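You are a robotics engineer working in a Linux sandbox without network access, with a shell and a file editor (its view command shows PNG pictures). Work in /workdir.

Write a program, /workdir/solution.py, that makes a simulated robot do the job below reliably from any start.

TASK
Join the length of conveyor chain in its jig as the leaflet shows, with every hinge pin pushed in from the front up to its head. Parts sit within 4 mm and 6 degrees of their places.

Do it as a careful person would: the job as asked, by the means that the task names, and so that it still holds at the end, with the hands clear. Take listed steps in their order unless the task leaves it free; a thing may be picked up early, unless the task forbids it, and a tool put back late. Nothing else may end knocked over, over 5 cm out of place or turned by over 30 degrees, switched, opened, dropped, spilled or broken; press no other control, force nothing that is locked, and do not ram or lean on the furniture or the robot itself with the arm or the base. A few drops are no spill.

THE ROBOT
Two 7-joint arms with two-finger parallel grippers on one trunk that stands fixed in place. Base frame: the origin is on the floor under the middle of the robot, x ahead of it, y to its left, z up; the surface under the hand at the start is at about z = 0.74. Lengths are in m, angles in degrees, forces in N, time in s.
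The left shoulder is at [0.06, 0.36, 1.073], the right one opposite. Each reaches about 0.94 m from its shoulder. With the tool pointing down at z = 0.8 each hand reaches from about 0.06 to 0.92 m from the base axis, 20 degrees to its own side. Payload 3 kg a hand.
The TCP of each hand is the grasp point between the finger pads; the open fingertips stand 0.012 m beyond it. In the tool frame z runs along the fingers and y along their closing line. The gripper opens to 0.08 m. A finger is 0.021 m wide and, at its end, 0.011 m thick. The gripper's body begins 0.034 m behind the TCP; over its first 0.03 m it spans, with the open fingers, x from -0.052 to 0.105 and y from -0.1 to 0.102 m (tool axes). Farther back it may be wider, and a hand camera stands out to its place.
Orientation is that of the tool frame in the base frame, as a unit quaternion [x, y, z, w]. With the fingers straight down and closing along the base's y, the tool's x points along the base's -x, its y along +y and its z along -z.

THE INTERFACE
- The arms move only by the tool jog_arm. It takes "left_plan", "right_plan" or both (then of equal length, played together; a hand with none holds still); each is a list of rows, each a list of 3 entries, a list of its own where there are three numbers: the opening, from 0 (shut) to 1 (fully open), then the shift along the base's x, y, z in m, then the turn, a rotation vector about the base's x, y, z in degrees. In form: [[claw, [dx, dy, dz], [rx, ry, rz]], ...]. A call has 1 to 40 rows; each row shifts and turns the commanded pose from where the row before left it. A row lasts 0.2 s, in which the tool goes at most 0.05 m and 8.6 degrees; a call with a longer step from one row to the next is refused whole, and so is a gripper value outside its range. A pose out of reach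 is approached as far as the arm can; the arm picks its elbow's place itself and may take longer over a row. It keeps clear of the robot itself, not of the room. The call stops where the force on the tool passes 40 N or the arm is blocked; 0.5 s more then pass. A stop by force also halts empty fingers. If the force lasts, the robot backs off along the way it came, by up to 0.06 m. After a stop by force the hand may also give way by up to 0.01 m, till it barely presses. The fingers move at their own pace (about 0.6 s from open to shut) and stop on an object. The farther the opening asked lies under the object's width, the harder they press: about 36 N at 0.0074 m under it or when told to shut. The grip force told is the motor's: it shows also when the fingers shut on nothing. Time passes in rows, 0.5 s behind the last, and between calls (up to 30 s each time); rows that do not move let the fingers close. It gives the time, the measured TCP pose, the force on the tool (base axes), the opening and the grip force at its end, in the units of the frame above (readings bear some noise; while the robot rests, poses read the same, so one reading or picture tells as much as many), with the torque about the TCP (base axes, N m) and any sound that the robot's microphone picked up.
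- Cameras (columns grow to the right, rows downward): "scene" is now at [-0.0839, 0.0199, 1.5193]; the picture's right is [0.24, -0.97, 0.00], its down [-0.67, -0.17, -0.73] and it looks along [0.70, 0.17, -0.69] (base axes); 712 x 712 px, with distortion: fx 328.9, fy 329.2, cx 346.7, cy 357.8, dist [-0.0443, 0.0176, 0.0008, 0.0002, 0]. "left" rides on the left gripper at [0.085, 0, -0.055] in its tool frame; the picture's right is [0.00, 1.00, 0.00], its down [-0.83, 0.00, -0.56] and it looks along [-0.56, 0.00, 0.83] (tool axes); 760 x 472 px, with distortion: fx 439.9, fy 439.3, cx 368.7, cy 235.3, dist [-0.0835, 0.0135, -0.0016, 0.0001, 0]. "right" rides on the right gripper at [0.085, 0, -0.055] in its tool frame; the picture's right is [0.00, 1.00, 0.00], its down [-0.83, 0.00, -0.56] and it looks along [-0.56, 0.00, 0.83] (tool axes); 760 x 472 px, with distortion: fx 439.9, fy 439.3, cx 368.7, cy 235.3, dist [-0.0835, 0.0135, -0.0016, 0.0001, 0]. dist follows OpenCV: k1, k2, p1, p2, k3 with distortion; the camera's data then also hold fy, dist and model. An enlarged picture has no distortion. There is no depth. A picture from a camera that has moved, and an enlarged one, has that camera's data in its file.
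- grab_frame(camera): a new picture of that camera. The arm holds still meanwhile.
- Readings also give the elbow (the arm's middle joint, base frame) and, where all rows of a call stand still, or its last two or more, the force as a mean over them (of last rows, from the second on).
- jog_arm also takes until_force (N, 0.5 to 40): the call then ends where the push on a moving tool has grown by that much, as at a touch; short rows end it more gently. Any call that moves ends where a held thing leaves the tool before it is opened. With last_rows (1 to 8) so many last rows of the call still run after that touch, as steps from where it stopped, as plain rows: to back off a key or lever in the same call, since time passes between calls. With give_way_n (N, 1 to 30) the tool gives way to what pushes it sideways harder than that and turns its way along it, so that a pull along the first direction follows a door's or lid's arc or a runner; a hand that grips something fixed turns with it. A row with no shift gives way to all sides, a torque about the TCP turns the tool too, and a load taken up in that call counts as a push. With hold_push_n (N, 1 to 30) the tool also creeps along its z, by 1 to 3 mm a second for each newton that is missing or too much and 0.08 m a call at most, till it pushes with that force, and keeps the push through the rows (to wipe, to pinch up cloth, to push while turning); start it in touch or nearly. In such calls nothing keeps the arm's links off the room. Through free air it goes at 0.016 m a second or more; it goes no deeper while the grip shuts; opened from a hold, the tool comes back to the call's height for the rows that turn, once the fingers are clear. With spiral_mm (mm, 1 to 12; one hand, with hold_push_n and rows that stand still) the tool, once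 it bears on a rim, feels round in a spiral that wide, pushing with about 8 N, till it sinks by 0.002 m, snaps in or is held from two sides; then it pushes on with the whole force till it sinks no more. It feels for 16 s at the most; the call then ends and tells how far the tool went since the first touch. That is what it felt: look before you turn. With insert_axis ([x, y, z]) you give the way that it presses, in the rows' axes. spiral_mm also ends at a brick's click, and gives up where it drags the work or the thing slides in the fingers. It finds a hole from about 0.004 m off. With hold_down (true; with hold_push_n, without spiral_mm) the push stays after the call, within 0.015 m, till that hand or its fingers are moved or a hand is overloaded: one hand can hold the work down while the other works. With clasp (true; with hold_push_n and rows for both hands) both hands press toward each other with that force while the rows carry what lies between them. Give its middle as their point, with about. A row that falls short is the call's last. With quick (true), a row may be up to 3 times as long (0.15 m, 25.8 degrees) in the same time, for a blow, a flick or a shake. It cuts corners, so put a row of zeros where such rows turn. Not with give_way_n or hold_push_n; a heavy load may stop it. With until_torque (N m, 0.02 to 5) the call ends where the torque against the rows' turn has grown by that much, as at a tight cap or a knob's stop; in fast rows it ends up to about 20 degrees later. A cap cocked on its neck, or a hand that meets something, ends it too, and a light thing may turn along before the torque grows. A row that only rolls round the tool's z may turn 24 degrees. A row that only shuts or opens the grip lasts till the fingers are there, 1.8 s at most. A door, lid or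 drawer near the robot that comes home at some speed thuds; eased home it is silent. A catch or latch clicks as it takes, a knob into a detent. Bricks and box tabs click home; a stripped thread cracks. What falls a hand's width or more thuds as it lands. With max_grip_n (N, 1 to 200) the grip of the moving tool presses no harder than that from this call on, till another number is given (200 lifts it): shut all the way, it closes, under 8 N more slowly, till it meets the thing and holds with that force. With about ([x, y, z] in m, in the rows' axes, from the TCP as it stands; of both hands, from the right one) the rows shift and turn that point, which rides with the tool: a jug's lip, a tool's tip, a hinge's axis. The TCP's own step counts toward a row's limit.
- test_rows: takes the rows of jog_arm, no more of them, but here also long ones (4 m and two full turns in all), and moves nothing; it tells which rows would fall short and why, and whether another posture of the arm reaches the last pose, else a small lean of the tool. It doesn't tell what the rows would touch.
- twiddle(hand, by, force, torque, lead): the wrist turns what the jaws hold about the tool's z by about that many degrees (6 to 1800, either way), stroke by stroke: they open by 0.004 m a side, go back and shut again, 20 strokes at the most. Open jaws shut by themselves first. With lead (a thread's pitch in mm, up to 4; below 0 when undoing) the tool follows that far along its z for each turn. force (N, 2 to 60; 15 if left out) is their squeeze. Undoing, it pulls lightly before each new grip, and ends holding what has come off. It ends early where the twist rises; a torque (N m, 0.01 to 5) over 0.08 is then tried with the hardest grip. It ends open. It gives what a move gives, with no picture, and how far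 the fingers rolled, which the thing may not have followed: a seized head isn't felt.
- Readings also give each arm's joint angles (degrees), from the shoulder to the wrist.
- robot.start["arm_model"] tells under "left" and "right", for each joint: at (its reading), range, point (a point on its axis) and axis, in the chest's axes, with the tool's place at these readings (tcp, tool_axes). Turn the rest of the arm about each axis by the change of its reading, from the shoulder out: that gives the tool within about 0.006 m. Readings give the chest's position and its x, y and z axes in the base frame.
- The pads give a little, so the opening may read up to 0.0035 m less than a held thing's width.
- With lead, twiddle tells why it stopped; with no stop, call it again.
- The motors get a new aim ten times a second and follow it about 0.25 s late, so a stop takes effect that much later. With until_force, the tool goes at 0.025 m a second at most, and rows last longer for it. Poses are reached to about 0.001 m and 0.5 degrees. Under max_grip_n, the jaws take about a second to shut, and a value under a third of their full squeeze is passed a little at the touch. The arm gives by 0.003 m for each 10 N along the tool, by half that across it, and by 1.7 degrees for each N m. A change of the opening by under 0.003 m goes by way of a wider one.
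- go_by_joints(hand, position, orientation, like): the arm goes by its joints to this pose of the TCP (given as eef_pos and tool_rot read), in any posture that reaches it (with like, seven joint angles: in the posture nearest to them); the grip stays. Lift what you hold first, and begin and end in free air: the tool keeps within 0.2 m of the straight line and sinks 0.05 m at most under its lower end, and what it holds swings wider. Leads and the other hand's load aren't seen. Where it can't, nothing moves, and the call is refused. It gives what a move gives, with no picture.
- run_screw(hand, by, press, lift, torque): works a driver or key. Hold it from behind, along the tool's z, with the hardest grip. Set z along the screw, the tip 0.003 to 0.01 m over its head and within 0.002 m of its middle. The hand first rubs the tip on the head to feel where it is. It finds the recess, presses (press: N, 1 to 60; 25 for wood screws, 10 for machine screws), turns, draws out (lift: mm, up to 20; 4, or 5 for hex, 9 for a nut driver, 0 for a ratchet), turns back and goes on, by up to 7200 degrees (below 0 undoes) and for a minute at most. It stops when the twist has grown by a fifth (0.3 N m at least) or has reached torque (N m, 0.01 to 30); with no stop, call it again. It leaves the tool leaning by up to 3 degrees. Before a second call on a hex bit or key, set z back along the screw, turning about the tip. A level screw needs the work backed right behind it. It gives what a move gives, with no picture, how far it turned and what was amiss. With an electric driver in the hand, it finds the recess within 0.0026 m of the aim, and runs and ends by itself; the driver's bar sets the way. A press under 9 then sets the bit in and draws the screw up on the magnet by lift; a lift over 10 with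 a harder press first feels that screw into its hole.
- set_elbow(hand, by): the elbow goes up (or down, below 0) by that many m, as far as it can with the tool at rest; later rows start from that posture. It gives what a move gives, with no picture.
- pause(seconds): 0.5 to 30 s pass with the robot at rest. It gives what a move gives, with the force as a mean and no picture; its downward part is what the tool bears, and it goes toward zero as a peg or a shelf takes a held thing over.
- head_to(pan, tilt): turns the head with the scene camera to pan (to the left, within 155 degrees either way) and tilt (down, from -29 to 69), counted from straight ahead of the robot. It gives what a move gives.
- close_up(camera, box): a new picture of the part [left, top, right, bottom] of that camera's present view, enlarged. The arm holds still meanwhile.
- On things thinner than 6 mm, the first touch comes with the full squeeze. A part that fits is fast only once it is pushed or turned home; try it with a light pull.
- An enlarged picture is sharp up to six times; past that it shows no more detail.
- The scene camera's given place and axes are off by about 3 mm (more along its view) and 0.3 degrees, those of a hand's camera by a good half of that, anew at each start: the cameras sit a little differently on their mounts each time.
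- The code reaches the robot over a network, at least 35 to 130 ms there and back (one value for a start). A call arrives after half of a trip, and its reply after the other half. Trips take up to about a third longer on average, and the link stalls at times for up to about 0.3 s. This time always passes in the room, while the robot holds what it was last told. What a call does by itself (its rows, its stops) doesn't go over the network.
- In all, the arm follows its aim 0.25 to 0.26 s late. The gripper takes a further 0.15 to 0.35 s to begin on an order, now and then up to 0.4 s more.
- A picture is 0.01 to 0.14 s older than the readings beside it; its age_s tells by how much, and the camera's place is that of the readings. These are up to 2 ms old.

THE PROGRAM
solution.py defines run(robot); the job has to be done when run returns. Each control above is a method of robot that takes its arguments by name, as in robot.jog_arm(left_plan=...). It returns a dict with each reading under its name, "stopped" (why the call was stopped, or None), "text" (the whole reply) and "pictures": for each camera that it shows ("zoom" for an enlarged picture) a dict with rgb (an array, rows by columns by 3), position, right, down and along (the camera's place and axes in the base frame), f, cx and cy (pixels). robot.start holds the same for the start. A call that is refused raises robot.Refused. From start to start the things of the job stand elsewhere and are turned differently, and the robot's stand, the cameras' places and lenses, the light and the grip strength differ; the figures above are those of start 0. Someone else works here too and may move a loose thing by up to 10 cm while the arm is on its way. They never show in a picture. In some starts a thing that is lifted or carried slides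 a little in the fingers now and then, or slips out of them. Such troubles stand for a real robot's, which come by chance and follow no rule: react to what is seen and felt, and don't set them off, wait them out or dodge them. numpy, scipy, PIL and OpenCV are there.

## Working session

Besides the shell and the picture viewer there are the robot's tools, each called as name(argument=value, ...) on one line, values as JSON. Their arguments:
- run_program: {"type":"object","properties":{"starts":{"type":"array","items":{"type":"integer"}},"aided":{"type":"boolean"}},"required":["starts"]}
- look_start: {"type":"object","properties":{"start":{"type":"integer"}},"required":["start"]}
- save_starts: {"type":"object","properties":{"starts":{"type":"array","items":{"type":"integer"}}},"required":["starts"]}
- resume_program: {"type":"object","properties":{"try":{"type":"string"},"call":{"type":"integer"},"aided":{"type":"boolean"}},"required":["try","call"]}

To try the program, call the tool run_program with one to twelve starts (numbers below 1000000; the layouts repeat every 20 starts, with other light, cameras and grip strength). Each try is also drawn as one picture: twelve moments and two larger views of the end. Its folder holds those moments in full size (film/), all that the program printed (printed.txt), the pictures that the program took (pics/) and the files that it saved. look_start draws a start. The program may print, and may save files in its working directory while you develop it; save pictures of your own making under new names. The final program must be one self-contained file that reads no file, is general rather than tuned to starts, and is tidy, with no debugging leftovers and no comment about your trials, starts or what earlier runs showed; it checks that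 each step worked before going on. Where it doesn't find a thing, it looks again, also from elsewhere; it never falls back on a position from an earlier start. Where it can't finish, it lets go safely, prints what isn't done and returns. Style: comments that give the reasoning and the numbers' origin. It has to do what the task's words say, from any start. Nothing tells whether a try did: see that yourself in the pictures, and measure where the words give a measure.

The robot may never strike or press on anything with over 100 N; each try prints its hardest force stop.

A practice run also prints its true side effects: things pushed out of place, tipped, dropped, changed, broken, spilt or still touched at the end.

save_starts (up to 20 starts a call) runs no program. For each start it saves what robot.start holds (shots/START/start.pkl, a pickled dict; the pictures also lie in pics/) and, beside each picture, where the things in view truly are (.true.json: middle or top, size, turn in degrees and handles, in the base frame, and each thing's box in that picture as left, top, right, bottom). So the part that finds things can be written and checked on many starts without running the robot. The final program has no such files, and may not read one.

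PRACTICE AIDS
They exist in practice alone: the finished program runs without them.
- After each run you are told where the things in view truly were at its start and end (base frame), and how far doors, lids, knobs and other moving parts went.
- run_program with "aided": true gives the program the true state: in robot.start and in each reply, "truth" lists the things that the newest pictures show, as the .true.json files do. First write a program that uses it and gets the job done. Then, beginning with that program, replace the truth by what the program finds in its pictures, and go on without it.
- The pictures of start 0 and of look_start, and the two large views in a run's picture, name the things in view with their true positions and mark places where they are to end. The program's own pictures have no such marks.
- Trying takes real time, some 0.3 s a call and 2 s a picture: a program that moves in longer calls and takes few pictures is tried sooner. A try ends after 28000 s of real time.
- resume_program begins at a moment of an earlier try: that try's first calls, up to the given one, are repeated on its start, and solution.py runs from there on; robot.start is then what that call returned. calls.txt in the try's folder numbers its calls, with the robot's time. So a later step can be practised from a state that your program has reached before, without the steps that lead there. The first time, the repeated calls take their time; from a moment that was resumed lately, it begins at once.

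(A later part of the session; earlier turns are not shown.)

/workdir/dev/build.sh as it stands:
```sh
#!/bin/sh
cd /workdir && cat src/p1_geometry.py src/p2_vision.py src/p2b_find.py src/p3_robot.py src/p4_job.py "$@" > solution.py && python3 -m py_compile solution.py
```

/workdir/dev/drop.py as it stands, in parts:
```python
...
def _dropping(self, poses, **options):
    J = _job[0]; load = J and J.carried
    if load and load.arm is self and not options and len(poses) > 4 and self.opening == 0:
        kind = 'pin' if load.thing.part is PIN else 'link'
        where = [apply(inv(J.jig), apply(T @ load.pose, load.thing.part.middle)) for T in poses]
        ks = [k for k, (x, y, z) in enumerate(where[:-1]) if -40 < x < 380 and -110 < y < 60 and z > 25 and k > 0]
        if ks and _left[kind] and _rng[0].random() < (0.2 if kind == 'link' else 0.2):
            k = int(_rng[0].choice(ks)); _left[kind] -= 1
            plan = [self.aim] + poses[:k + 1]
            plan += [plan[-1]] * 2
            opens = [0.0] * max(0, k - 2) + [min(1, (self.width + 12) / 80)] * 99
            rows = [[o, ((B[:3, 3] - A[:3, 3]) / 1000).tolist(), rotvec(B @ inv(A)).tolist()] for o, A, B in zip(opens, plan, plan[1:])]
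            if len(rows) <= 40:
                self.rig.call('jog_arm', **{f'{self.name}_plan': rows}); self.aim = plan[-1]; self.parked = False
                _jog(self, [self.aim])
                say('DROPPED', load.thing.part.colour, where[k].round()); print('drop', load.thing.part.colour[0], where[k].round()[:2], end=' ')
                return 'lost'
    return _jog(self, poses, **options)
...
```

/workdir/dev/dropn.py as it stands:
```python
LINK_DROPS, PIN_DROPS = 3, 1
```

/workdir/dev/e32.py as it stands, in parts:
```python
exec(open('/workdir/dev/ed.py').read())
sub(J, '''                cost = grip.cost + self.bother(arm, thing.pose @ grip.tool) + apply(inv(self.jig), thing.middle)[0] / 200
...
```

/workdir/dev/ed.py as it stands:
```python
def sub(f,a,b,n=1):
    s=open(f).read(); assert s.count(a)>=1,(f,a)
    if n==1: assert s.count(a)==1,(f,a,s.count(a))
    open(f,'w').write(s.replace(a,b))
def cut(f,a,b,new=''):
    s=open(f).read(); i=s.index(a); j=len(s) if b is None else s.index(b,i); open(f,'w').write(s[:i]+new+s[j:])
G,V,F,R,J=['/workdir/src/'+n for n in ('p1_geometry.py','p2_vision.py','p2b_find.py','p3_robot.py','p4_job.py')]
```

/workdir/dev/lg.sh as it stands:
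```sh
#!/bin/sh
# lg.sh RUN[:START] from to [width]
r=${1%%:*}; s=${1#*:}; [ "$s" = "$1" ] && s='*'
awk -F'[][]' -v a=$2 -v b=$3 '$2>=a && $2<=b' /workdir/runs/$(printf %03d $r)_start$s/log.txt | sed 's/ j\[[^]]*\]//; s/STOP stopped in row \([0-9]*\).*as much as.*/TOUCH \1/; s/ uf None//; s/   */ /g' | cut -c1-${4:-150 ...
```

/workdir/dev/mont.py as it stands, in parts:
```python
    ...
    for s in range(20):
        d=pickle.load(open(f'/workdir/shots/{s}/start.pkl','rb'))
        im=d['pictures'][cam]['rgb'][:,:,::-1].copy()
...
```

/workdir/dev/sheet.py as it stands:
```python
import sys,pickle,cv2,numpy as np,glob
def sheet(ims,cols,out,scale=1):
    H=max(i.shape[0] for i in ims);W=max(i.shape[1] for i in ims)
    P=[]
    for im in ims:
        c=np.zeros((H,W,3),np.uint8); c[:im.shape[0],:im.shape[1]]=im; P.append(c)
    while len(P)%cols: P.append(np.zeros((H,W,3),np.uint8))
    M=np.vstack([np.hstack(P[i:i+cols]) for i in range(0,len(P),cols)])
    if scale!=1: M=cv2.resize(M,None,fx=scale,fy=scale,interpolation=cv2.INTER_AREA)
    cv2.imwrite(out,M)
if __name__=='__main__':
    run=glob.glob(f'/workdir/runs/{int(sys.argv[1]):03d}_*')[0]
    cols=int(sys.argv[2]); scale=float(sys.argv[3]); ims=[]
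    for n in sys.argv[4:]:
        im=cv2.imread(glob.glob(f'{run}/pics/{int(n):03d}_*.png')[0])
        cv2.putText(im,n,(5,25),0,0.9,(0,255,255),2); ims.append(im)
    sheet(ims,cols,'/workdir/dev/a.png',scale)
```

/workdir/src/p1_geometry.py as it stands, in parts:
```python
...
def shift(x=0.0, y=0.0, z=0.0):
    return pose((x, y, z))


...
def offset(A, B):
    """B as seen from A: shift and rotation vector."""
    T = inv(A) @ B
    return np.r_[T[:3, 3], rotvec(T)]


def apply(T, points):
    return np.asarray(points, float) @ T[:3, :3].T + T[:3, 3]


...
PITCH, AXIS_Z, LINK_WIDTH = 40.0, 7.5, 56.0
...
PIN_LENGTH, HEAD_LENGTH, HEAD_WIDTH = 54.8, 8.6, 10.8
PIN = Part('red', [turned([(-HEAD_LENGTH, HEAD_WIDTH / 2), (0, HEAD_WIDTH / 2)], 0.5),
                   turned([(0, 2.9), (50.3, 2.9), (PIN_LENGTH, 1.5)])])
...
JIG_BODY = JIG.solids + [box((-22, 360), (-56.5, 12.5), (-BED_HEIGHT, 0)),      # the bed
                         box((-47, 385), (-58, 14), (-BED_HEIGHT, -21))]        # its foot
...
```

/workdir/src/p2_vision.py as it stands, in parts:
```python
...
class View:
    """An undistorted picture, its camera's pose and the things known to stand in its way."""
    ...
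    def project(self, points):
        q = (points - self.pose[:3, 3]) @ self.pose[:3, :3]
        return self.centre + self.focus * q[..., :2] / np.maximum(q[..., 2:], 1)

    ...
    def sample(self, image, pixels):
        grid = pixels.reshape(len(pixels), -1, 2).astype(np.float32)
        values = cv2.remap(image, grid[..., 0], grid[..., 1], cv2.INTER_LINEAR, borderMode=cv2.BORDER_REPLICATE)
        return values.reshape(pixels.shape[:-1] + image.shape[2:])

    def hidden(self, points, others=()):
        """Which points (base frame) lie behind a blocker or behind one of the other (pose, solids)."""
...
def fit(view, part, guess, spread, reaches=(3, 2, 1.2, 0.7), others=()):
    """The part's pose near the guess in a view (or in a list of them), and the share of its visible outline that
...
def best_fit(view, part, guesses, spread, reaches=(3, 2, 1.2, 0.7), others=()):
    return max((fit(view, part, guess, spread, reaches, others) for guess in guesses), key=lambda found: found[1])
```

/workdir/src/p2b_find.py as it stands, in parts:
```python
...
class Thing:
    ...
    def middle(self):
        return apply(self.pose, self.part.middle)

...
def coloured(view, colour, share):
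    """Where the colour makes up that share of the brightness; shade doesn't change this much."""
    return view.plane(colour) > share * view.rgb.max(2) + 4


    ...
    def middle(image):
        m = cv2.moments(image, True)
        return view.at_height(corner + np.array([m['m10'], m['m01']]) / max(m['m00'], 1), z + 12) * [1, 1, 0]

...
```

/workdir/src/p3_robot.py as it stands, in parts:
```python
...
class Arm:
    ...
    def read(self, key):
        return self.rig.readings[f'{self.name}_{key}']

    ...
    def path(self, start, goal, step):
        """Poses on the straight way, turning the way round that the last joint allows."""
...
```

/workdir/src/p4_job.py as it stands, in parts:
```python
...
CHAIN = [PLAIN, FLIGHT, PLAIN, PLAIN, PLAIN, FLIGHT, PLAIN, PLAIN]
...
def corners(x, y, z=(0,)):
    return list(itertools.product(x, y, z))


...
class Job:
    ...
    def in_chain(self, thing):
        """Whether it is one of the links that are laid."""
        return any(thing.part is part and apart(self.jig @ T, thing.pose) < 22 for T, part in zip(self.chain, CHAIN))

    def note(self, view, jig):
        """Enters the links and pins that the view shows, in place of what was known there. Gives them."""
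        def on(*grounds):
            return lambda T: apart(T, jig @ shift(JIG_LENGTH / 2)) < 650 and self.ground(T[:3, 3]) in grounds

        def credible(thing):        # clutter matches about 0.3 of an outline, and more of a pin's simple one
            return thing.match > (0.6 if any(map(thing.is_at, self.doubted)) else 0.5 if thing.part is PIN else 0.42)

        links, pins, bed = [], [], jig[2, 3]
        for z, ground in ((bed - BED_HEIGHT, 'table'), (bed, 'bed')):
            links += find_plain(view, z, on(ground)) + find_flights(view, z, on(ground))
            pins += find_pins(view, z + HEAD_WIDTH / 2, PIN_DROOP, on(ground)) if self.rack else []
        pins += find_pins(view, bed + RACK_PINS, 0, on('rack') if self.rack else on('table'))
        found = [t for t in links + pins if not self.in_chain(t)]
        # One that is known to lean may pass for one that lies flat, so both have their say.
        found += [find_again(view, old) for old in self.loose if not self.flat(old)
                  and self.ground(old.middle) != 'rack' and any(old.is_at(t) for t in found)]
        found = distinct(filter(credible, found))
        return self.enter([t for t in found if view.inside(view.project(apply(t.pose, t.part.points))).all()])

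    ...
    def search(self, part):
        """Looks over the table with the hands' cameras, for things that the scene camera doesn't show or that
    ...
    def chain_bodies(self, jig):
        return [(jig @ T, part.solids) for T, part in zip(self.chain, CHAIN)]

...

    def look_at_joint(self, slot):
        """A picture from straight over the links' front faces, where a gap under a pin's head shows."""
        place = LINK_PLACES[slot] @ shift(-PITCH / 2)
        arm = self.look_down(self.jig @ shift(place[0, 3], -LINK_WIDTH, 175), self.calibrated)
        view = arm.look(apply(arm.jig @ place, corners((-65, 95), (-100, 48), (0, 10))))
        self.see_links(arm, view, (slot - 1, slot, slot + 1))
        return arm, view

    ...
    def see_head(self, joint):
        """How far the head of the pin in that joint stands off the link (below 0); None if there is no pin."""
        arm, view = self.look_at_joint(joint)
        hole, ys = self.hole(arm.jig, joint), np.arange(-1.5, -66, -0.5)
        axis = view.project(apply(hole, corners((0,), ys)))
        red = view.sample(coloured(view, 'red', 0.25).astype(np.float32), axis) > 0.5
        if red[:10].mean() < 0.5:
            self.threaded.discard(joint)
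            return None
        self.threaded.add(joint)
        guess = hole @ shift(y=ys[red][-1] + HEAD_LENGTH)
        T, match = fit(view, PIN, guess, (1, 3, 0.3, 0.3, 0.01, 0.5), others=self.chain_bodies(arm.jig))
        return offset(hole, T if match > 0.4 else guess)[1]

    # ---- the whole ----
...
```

View /workdir/dev/a.png

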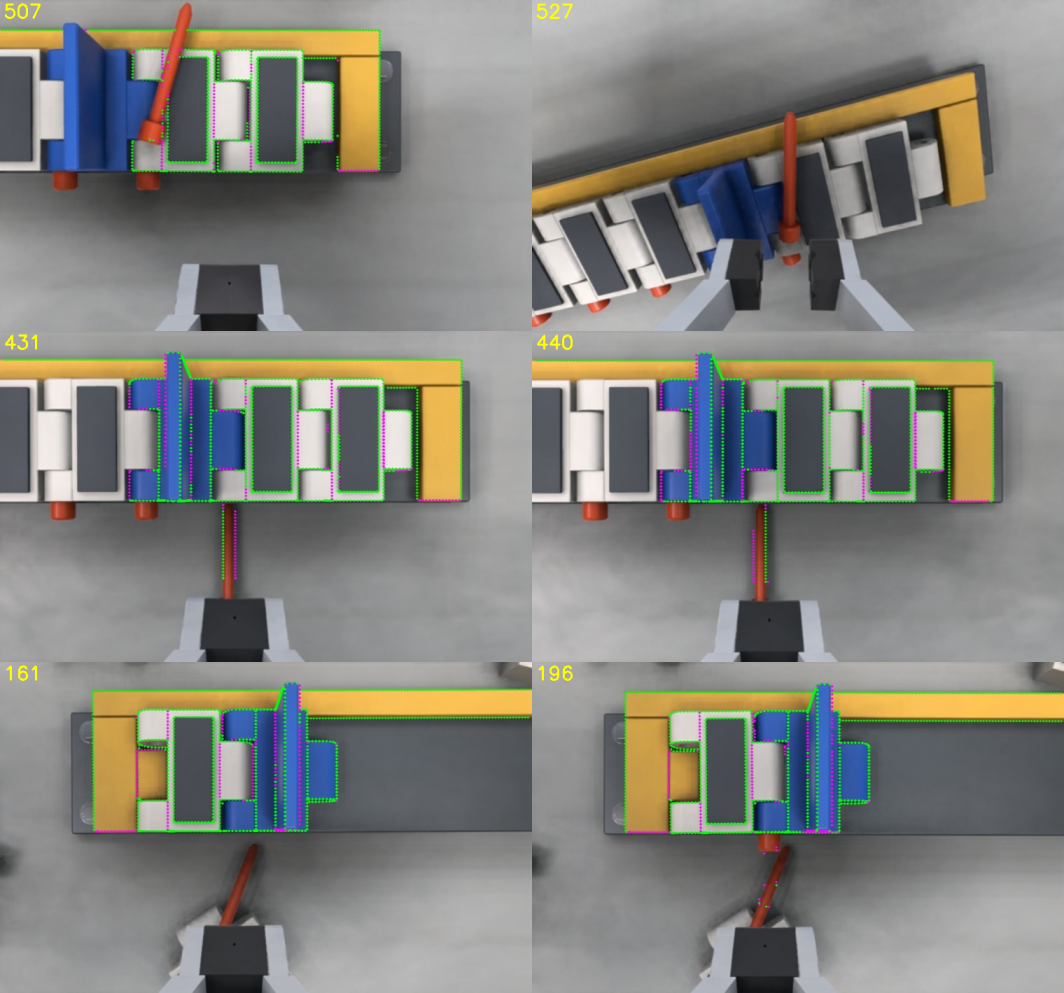

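```bash
cd /workdir && python3 - <<'EOF'
import glob,re,numpy as np,collections
pins=[];links=[];heads=[];lost=collections.Counter()
for f in sorted(glob.glob('runs/*/log.txt')):
    run=int(f.split('/')[1][:3])
    if run<12: continue
    L=open(f).read().split('\n'); col=None; step=None
    for i,l in enumerate(L):
        m=re.search(r'ADD_(PIN|LINK)',l)
        if m: step=m.group(1)
        m=re.search(r'see_held \w+ (\w+) match',l)
        if m: col=m.group(1)
        m=re.search(r'\]\s+held \[(.*)\]',l)
        if m:
            v=np.array(m.group(1).split(),float); (pins if col=='red' else links).append((f,v))
        m=re.search(r'see_head fit red match ([\d.]+)',l)
        if m and run!=28:
            h=re.search(r'head (\S+)',L[i+1]); heads.append((float(m.group(1)),h.group(1),f))
        if 'TROUBLE' in l and 'left the tool' in l: lost[step]+=1
print(len(pins),len(links),lost)
for name,a in (('pins',pins),('links',links)):
    v=np.array([x[1] for x in a]); print(name,np.percentile(np.abs(v),[50,90,97,100],axis=0).round(1))
print([(f[5:16],v) for f,v in pins if abs(v[3])>4 or np.abs(v[:3]).max()>2.5])
print(len(heads),np.percentile([h[0] for h in heads],[0,1,5,25,50]))
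print(sorted(heads)[:12]); print([(a,b) for a,b,_ in heads if float(b)<-1.5])
EOF
```

```text
264 418 Counter({'LINK': 24})
pins [[0.1 0.3 0.4 0.8 0.2 0.4]
 [0.4 0.7 1.  1.3 0.3 0.9]
 [0.5 0.9 1.5 1.6 0.4 1.1]
 [0.6 1.5 2.2 7.7 0.5 1.9]]
links [[ 0.4  0.   0.4  0.2  0.2  0.1]
 [ 0.9  0.1  1.2  0.4  0.7  0.3]
 [ 1.2  0.2  5.5  0.4  2.2  0.4]
 [ 5.6  0.2  6.6  0.6 15.4  0.5]]
[('027_start10', array([-0.36,  1.53, -1.71,  7.72,  0.09,  1.86]))]
525 [0.64 0.68 0.82 0.86 0.88]
[(0.64, '-0.44', 'runs/025_start95/log.txt'), (0.64, '-0.7', 'runs/025_start98/log.txt'), (0.64, '-0.87', 'runs/024_start91/log.txt'), (0.68, '-0.13', 'runs/026_start107/log.txt'), (0.68, '-0.45', 'runs/024_start91/log.txt'), (0.68, '-0.5', 'runs/027_start102/log.txt'), (0.68, '-0.81', 'runs/027_start108/log.txt'), (0.68, '-0.84', 'runs/027_start108/log.txt'), (0.73, '-0.23', 'runs/020_start66/log.txt'), (0.73, '-0.26', 'runs/024_start91/log.txt'), (0.73, '-0.33', 'runs/025_start95/log.txt'), (0.74, '-0.01', 'runs/019_start45/log.txt')]
[(0.88, '-3.19'), (0.86, '-2.53'), (0.88, '-1.6'), (0.9, '-1.91'), (0.94, '-4.01'), (0.94, '-2.5'), (0.94, '-2.21'), (0.86, '-2.73'), (0.91, '-2.53'), (0.9, '-2.14'), (0.9, '-1.86'), (0.94, '-2.67'), (0.87, '-1.67'), (0.89, '-3.93'), (0.91, '-2.56')]
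```

```bash
cd /workdir && cat > dev/e33.py <<'EOF'
exec(open('/workdir/dev/ed.py').read())
sub(J, '''        arm, view = self.look_at_joint(joint)
        hole, ys = self.hole(arm.jig, joint), np.arange(-1.5, -66, -0.5)
        axis = view.project(apply(hole, corners((0,), ys)))
        red = view.sample(coloured(view, 'red', 0.25).astype(np.float32), axis) > 0.5
        if red[:10].mean() < 0.5:
            self.threaded.discard(joint)
            return None
        self.threaded.add(joint)
        guess = hole @ shift(y=ys[red][-1] + HEAD_LENGTH)
        T, match = fit(view, PIN, guess, (1, 3, 0.3, 0.3, 0.01, 0.5), others=self.chain_bodies(arm.jig))
        return offset(hole, T if match > 0.4 else guess)[1]
''', '''        ys, red = np.arange(-1.5, -66, -0.5), True
        # A pin that has fallen on the table may line up with the hole as seen from one place, but not from two.
        for aside in (0, 45 if joint < len(CHAIN) / 2 else -45):
            arm, view = self.look_at_joint(joint, aside)
            hole = self.hole(arm.jig, joint)
            axis = view.project(apply(hole, corners((0,), ys)))
            red = red & (view.sample(coloured(view, 'red', 0.25).astype(np.float32), axis) > 0.5)
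            if red[:10].mean() < 0.5:
                self.threaded.discard(joint)
                return None
            guesses = [hole @ shift(y=end + HEAD_LENGTH) for end in ys[red & ~np.append(red[1:], False)]]
            T, match = best_fit(view, PIN, guesses, (1, 3, 0.3, 0.3, 0.01, 0.5), others=self.chain_bodies(arm.jig))
            if match > 0.58:
                break
        self.threaded.add(joint)
        return offset(hole, T if match > 0.4 else guesses[-1])[1]
''')
sub(J, '''    def look_at_joint(self, slot):
''', '''    def look_at_joint(self, slot, aside=0):
''')
sub(J, '''self.jig @ shift(place[0, 3], -LINK_WIDTH, 175), self.calibrated)''', '''self.jig @ shift(place[0, 3] + aside, -LINK_WIDTH, 175), self.calibrated)''')
sub(J, '''        found = [t for t in links + pins if not self.in_chain(t)]
''', '''        # A pin on top of the chain looks much like one lower down, but that one would be hidden.
        cover = [(jig, JIG_BODY), *self.chain_bodies(jig)]
        found = [t for t in links if not self.in_chain(t)] + [t for t in pins if not view.hidden(t.middle[None], cover)]
''')
EOF
python3 dev/e33.py && echo "LINK_DROPS, PIN_DROPS = 0, 3" > dev/dropn.py && sed -i "s/(0.2 if kind == 'link' else 0.2)/(0.2 if kind == 'link' else 0.3)/" dev/drop.py && dev/build.sh dev/dbg.py dev/hooks.py dev/dropn.py dev/drop.py && awk 'length > 120 {print FILENAME": "FNR": "length": "$0}' src/*.py
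```

```text
(no output)
```

run_program(starts=[112,113,101,114])

```text
start 112: the program ran to its end; ended at 1507 s after 611 calls; force stops 0; side effects: none; picture: runs/029_start112/film.png
truly, at the start (base frame, m): plain link middle [0.485, -0.341, 0.748], turned -6.0 degrees; flight link middle [0.789, -0.342, 0.762], turned 115.0 degrees; plain link middle [0.711, -0.196, 0.748], turned -147.0 degrees; plain link middle [0.79, -0.074, 0.748], turned 101.0 degrees; plain link middle [0.914, -0.307, 0.748], turned 132.0 degrees; flight link middle [0.612, -0.23, 0.762], turned 0.0 degrees; plain link middle [0.701, -0.419, 0.748], turned -163.0 degrees; plain link middle [0.62, -0.498, 0.748], turned 29.0 degrees; hinge pin middle [0.489, -0.645, 0.763], turned -135.0 degrees; hinge pin middle [0.468, -0.667, 0.763], turned -135.0 degrees; hinge pin middle [0.447, -0.687, 0.763], turned -135.0 degrees; hinge pin middle [0.425, -0.709, 0.763], turned -135.0 degrees; hinge pin middle [0.405, -0.729, 0.763], turned -135.0 degrees; hinge pin middle [0.383, -0.751, 0.763], turned -135.0 degrees; hinge pin middle [0.362, -0.772, 0.763], turned -135.0 degrees; chain leaflet middle [0.746, -0.631, 0.873], turned -132.0 degrees
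truly, at the end (base frame, m): plain link middle [0.62, -0.35, 0.778], turned -135.0 degrees; flight link middle [0.789, -0.342, 0.762], turned 115.0 degrees; plain link middle [0.715, -0.263, 0.748], turned -135.0 degrees; plain link middle [0.79, -0.074, 0.748], turned 101.0 degrees; plain link middle [0.914, -0.307, 0.748], turned 132.0 degrees; flight link middle [0.592, -0.378, 0.792], turned -135.0 degrees; plain link middle [0.701, -0.419, 0.748], turned -163.0 degrees; plain link middle [0.62, -0.498, 0.748], turned 29.0 degrees; hinge pin middle [0.55, -0.532, 0.744], turned -119.0 degrees; hinge pin middle [0.5, -0.371, 0.744], turned -6.0 degrees; hinge pin middle [0.602, -0.36, 0.777], turned -135.0 degrees; hinge pin middle [0.425, -0.709, 0.763], turned -135.0 degrees; hinge pin middle [0.405, -0.729, 0.763], turned -135.0 degrees; hinge pin middle [0.552, -0.431, 0.774], turned -6.0 degrees; hinge pin middle [0.362, -0.772, 0.763], turned -135.0 degrees
drop r [173.  22.] [68] pin 1: the right arm stopped: lost
drop r [ 81. -22.] [87] pin 1: the right arm stopped: lost
drop r [ 48. -31.] [140] pin 1: the right arm stopped: lost
[234] link 3: the link does not go into its place
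[304] link 3: the link does not go into its place
[343] link 3: the link does not go into its place
[383] link 3: the link does not go into its place
[451] link 3: the link does not go into its place
[490] link 3: the link does not go into its place
[548] link 3: the link does not go into its place
[605] link 3: the link does not go into its place
links 2 pins 1 t 1490 {'recover': 11, 'survey': 11, 'add_link': 10, 'lay_link': 26, 'add_pin': 4, 'thread_pin': 4, 'search': 10, 'press_pin': 1, 'seat_pin': 1, 'put_down': 7}
Not done: link 3, link 4, pin 2, pin 3, link 5, link 6, pin 4, pin 5, link 7, link 8, pin 6, pin 7

start 113: the program ran to its end; ended at 1166 s after 544 calls; force stops 0; side effects: none; picture: runs/029_start113/film.png
truly, at the start (base frame, m): plain link middle [0.476, 0.34, 0.748], turned 71.0 degrees; flight link middle [0.606, 0.334, 0.762], turned 112.0 degrees; plain link middle [0.416, 0.454, 0.748], turned -74.0 degrees; plain link middle [0.435, 0.178, 0.748], turned 33.0 degrees; plain link middle [0.633, 0.249, 0.748], turned -3.0 degrees; flight link middle [0.846, 0.282, 0.762], turned -30.0 degrees; plain link middle [0.461, 0.032, 0.748], turned 180.0 degrees; plain link middle [0.622, -0.004, 0.748], turned 75.0 degrees; hinge pin middle [0.652, -0.11, 0.763], turned -90.0 degrees; hinge pin middle [0.652, -0.14, 0.763], turned -90.0 degrees; hinge pin middle [0.652, -0.169, 0.763], turned -90.0 degrees; hinge pin middle [0.652, -0.2, 0.763], turned -90.0 degrees; hinge pin middle [0.652, -0.229, 0.763], turned -90.0 degrees; hinge pin middle [0.652, -0.26, 0.763], turned -90.0 degrees; hinge pin middle [0.652, -0.289, 0.763], turned -90.0 degrees; chain leaflet middle [0.872, -0.029, 0.873], turned -88.0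 degrees
truly, at the end (base frame, m): plain link middle [0.535, 0.112, 0.778], turned -90.0 degrees; flight link middle [0.535, 0.152, 0.792], turned -90.0 degrees; plain link middle [0.535, 0.031, 0.778], turned -90.0 degrees; plain link middle [0.535, -0.049, 0.778], turned -90.0 degrees; plain link middle [0.535, 0.072, 0.778], turned -90.0 degrees; flight link middle [0.535, -0.009, 0.792], turned -90.0 degrees; plain link middle [0.535, 0.192, 0.778], turned -90.0 degrees; plain link middle [0.536, -0.089, 0.778], turned -90.0 degrees; hinge pin middle [0.53, -0.029, 0.777], turned -90.0 degrees; hinge pin middle [0.53, 0.172, 0.777], turned -90.0 degrees; hinge pin middle [0.53, 0.132, 0.777], turned -90.0 degrees; hinge pin middle [0.53, 0.092, 0.777], turned -90.0 degrees; hinge pin middle [0.53, 0.051, 0.777], turned -90.0 degrees
drop r [ 49. -94.] [81] pin 1: the left arm stopped: lost
drop r [ 49. -94.] [108] pin 1: the right arm stopped: lost
drop r [ 89. -93.] [198] pin 2: the right arm stopped: lost
[458] pin 6: the holes of the joint do not meet
links 8 pins 7 t 1158 {'recover': 5, 'survey': 5, 'add_link': 8, 'lay_link': 8, 'put_down': 5, 'add_pin': 11, 'thread_pin': 11, 'search': 2, 'press_pin': 7, 'seat_pin': 14, 'set_right': 2}
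The chain is joined and every pin is home.

start 101: the program ran to its end; ended at 1052 s after 501 calls; force stops 0; side effects: none; picture: runs/029_start101/film.png
truly, at the start (base frame, m): plain link middle [0.522, 0.209, 0.748], turned -101.0 degrees; flight link middle [0.649, 0.276, 0.762], turned 83.0 degrees; plain link middle [0.768, 0.372, 0.748], turned -43.0 degrees; plain link middle [0.645, 0.471, 0.748], turned -160.0 degrees; plain link middle [0.54, 0.047, 0.748], turned 39.0 degrees; flight link middle [0.568, 0.332, 0.762], turned 2.0 degrees; plain link middle [0.515, -0.068, 0.748], turned -62.0 degrees; plain link middle [0.743, 0.043, 0.748], turned 126.0 degrees; hinge pin middle [0.752, -0.16, 0.763], turned -90.0 degrees; hinge pin middle [0.752, -0.19, 0.763], turned -90.0 degrees; hinge pin middle [0.752, -0.219, 0.763], turned -90.0 degrees; hinge pin middle [0.752, -0.25, 0.763], turned -90.0 degrees; hinge pin middle [0.752, -0.279, 0.763], turned -90.0 degrees; hinge pin middle [0.752, -0.31, 0.763], turned -90.0 degrees; hinge pin middle [0.752, -0.339, 0.763], turned -90.0 degrees; chain leaflet middle [0.947, -0.025, 0.873], turned -77.0 degrees
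truly, at the end (base frame, m): plain link middle [0.635, 0.021, 0.778], turned -90.0 degrees; flight link middle [0.635, 0.1, 0.792], turned -90.0 degrees; plain link middle [0.635, -0.099, 0.778], turned -90.0 degrees; plain link middle [0.635, -0.02, 0.778], turned -90.0 degrees; plain link middle [0.635, 0.06, 0.778], turned -90.0 degrees; flight link middle [0.636, -0.059, 0.792], turned -90.0 degrees; plain link middle [0.635, 0.141, 0.778], turned -90.0 degrees; plain link middle [0.635, -0.139, 0.778], turned -90.0 degrees; hinge pin middle [0.741, -0.042, 0.744], turned -179.0 degrees; hinge pin middle [0.63, -0.04, 0.777], turned -90.0 degrees; hinge pin middle [0.63, -0.079, 0.777], turned -90.0 degrees
drop r [142.   9.] [78] pin 1: the right arm stopped: lost
drop r [ 79. -19.] [99] pin 1: the right arm stopped: lost
drop r [ 48. -29.] [116] pin 1: the left arm stopped: lost
[381] link 8: the right arm stopped: stopped in row 15 (right hand): the held thing left the tool; the commanded pose is now the measured one
[442] pin 7: no pin can be taken
[451] pin 7: no pin can be taken
[459] pin 7: no pin can be taken
[467] pin 7: no pin can be taken
[475] pin 7: no pin can be taken
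[483] pin 7: no pin can be taken
[491] pin 7: no pin can be taken
[499] pin 7: no pin can be taken
links 8 pins 6 t 1046 {'recover': 12, 'survey': 12, 'add_link': 9, 'lay_link': 8, 'add_pin': 17, 'thread_pin': 9, 'search': 1, 'press_pin': 6, 'seat_pin': 6, 'put_down': 2}
Not done: pin 7

start 114: the program ran to its end; ended at 404 s after 189 calls; force stops 0; side effects: none; picture: runs/029_start114/film.png
truly, at the start (base frame, m): plain link middle [0.471, 0.495, 0.748], turned -176.0 degrees; flight link middle [0.819, 0.371, 0.762], turned -91.0 degrees; plain link middle [0.394, 0.396, 0.748], turned 160.0 degrees; plain link middle [0.422, 0.291, 0.748], turned -62.0 degrees; plain link middle [0.728, 0.195, 0.748], turned -102.0 degrees; flight link middle [0.518, 0.397, 0.762], turned 131.0 degrees; plain link middle [0.711, 0.079, 0.748], turned -11.0 degrees; plain link middle [0.436, 0.2, 0.748], turned -4.0 degrees; hinge pin middle [0.652, -0.111, 0.763], turned -90.0 degrees; hinge pin middle [0.652, -0.141, 0.763], turned -90.0 degrees; hinge pin middle [0.652, -0.169, 0.763], turned -90.0 degrees; hinge pin middle [0.652, -0.201, 0.763], turned -90.0 degrees; hinge pin middle [0.652, -0.229, 0.763], turned -90.0 degrees; hinge pin middle [0.652, -0.261, 0.763], turned -90.0 degrees; hinge pin middle [0.652, -0.289, 0.763], turned -90.0 degrees; chain leaflet middle [0.885, -0.04, 0.873], turned -87.0 degrees
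truly, at the end (base frame, m): plain link middle [0.471, 0.495, 0.748], turned -176.0 degrees; flight link middle [0.535, 0.15, 0.792], turned -90.0 degrees; plain link middle [0.394, 0.396, 0.748], turned 160.0 degrees; plain link middle [0.422, 0.291, 0.748], turned -62.0 degrees; plain link middle [0.728, 0.195, 0.748], turned -102.0 degrees; flight link middle [0.518, 0.397, 0.762], turned 131.0 degrees; plain link middle [0.535, 0.191, 0.778], turned -90.0 degrees; plain link middle [0.436, 0.2, 0.748], turned -4.0 degrees; hinge pin middle [0.535, 0.185, 0.791], turned 96.0 degrees; hinge pin middle [0.652, -0.141, 0.763], turned -90.0 degrees; hinge pin middle [0.652, -0.169, 0.763], turned -90.0 degrees; hinge pin middle [0.652, -0.201, 0.763], turned -90.0 degrees; hinge pin middle [0.652, -0.229, 0.763], turned -90.0 degrees; hinge pin middle [0.652, -0.261, 0.763], turned -90.0 degrees; hinge pin middle [0.652, -0.289, 0.763], turned -90.0 degrees
drop r [ 49. -31.] [63] pin 1: the left arm stopped: lost
[89] pin 1: the hand met something on the way down
[111] pin 1: the hand met something on the way down
[125] pin 1: the hand met something on the way down
[142] pin 1: the hand met something on the way down
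[156] pin 1: the hand met something on the way down
[173] pin 1: the hand met something on the way down
[187] pin 1: the hand met something on the way down
links 2 pins 0 t 396 {'recover': 8, 'survey': 8, 'add_link': 2, 'lay_link': 2, 'add_pin': 8, 'thread_pin': 1, 'search': 1}
Not done: pin 1, link 3, link 4, pin 2, pin 3, link 5, link 6, pin 4, pin 5, link 7, link 8, pin 6, pin 7
```

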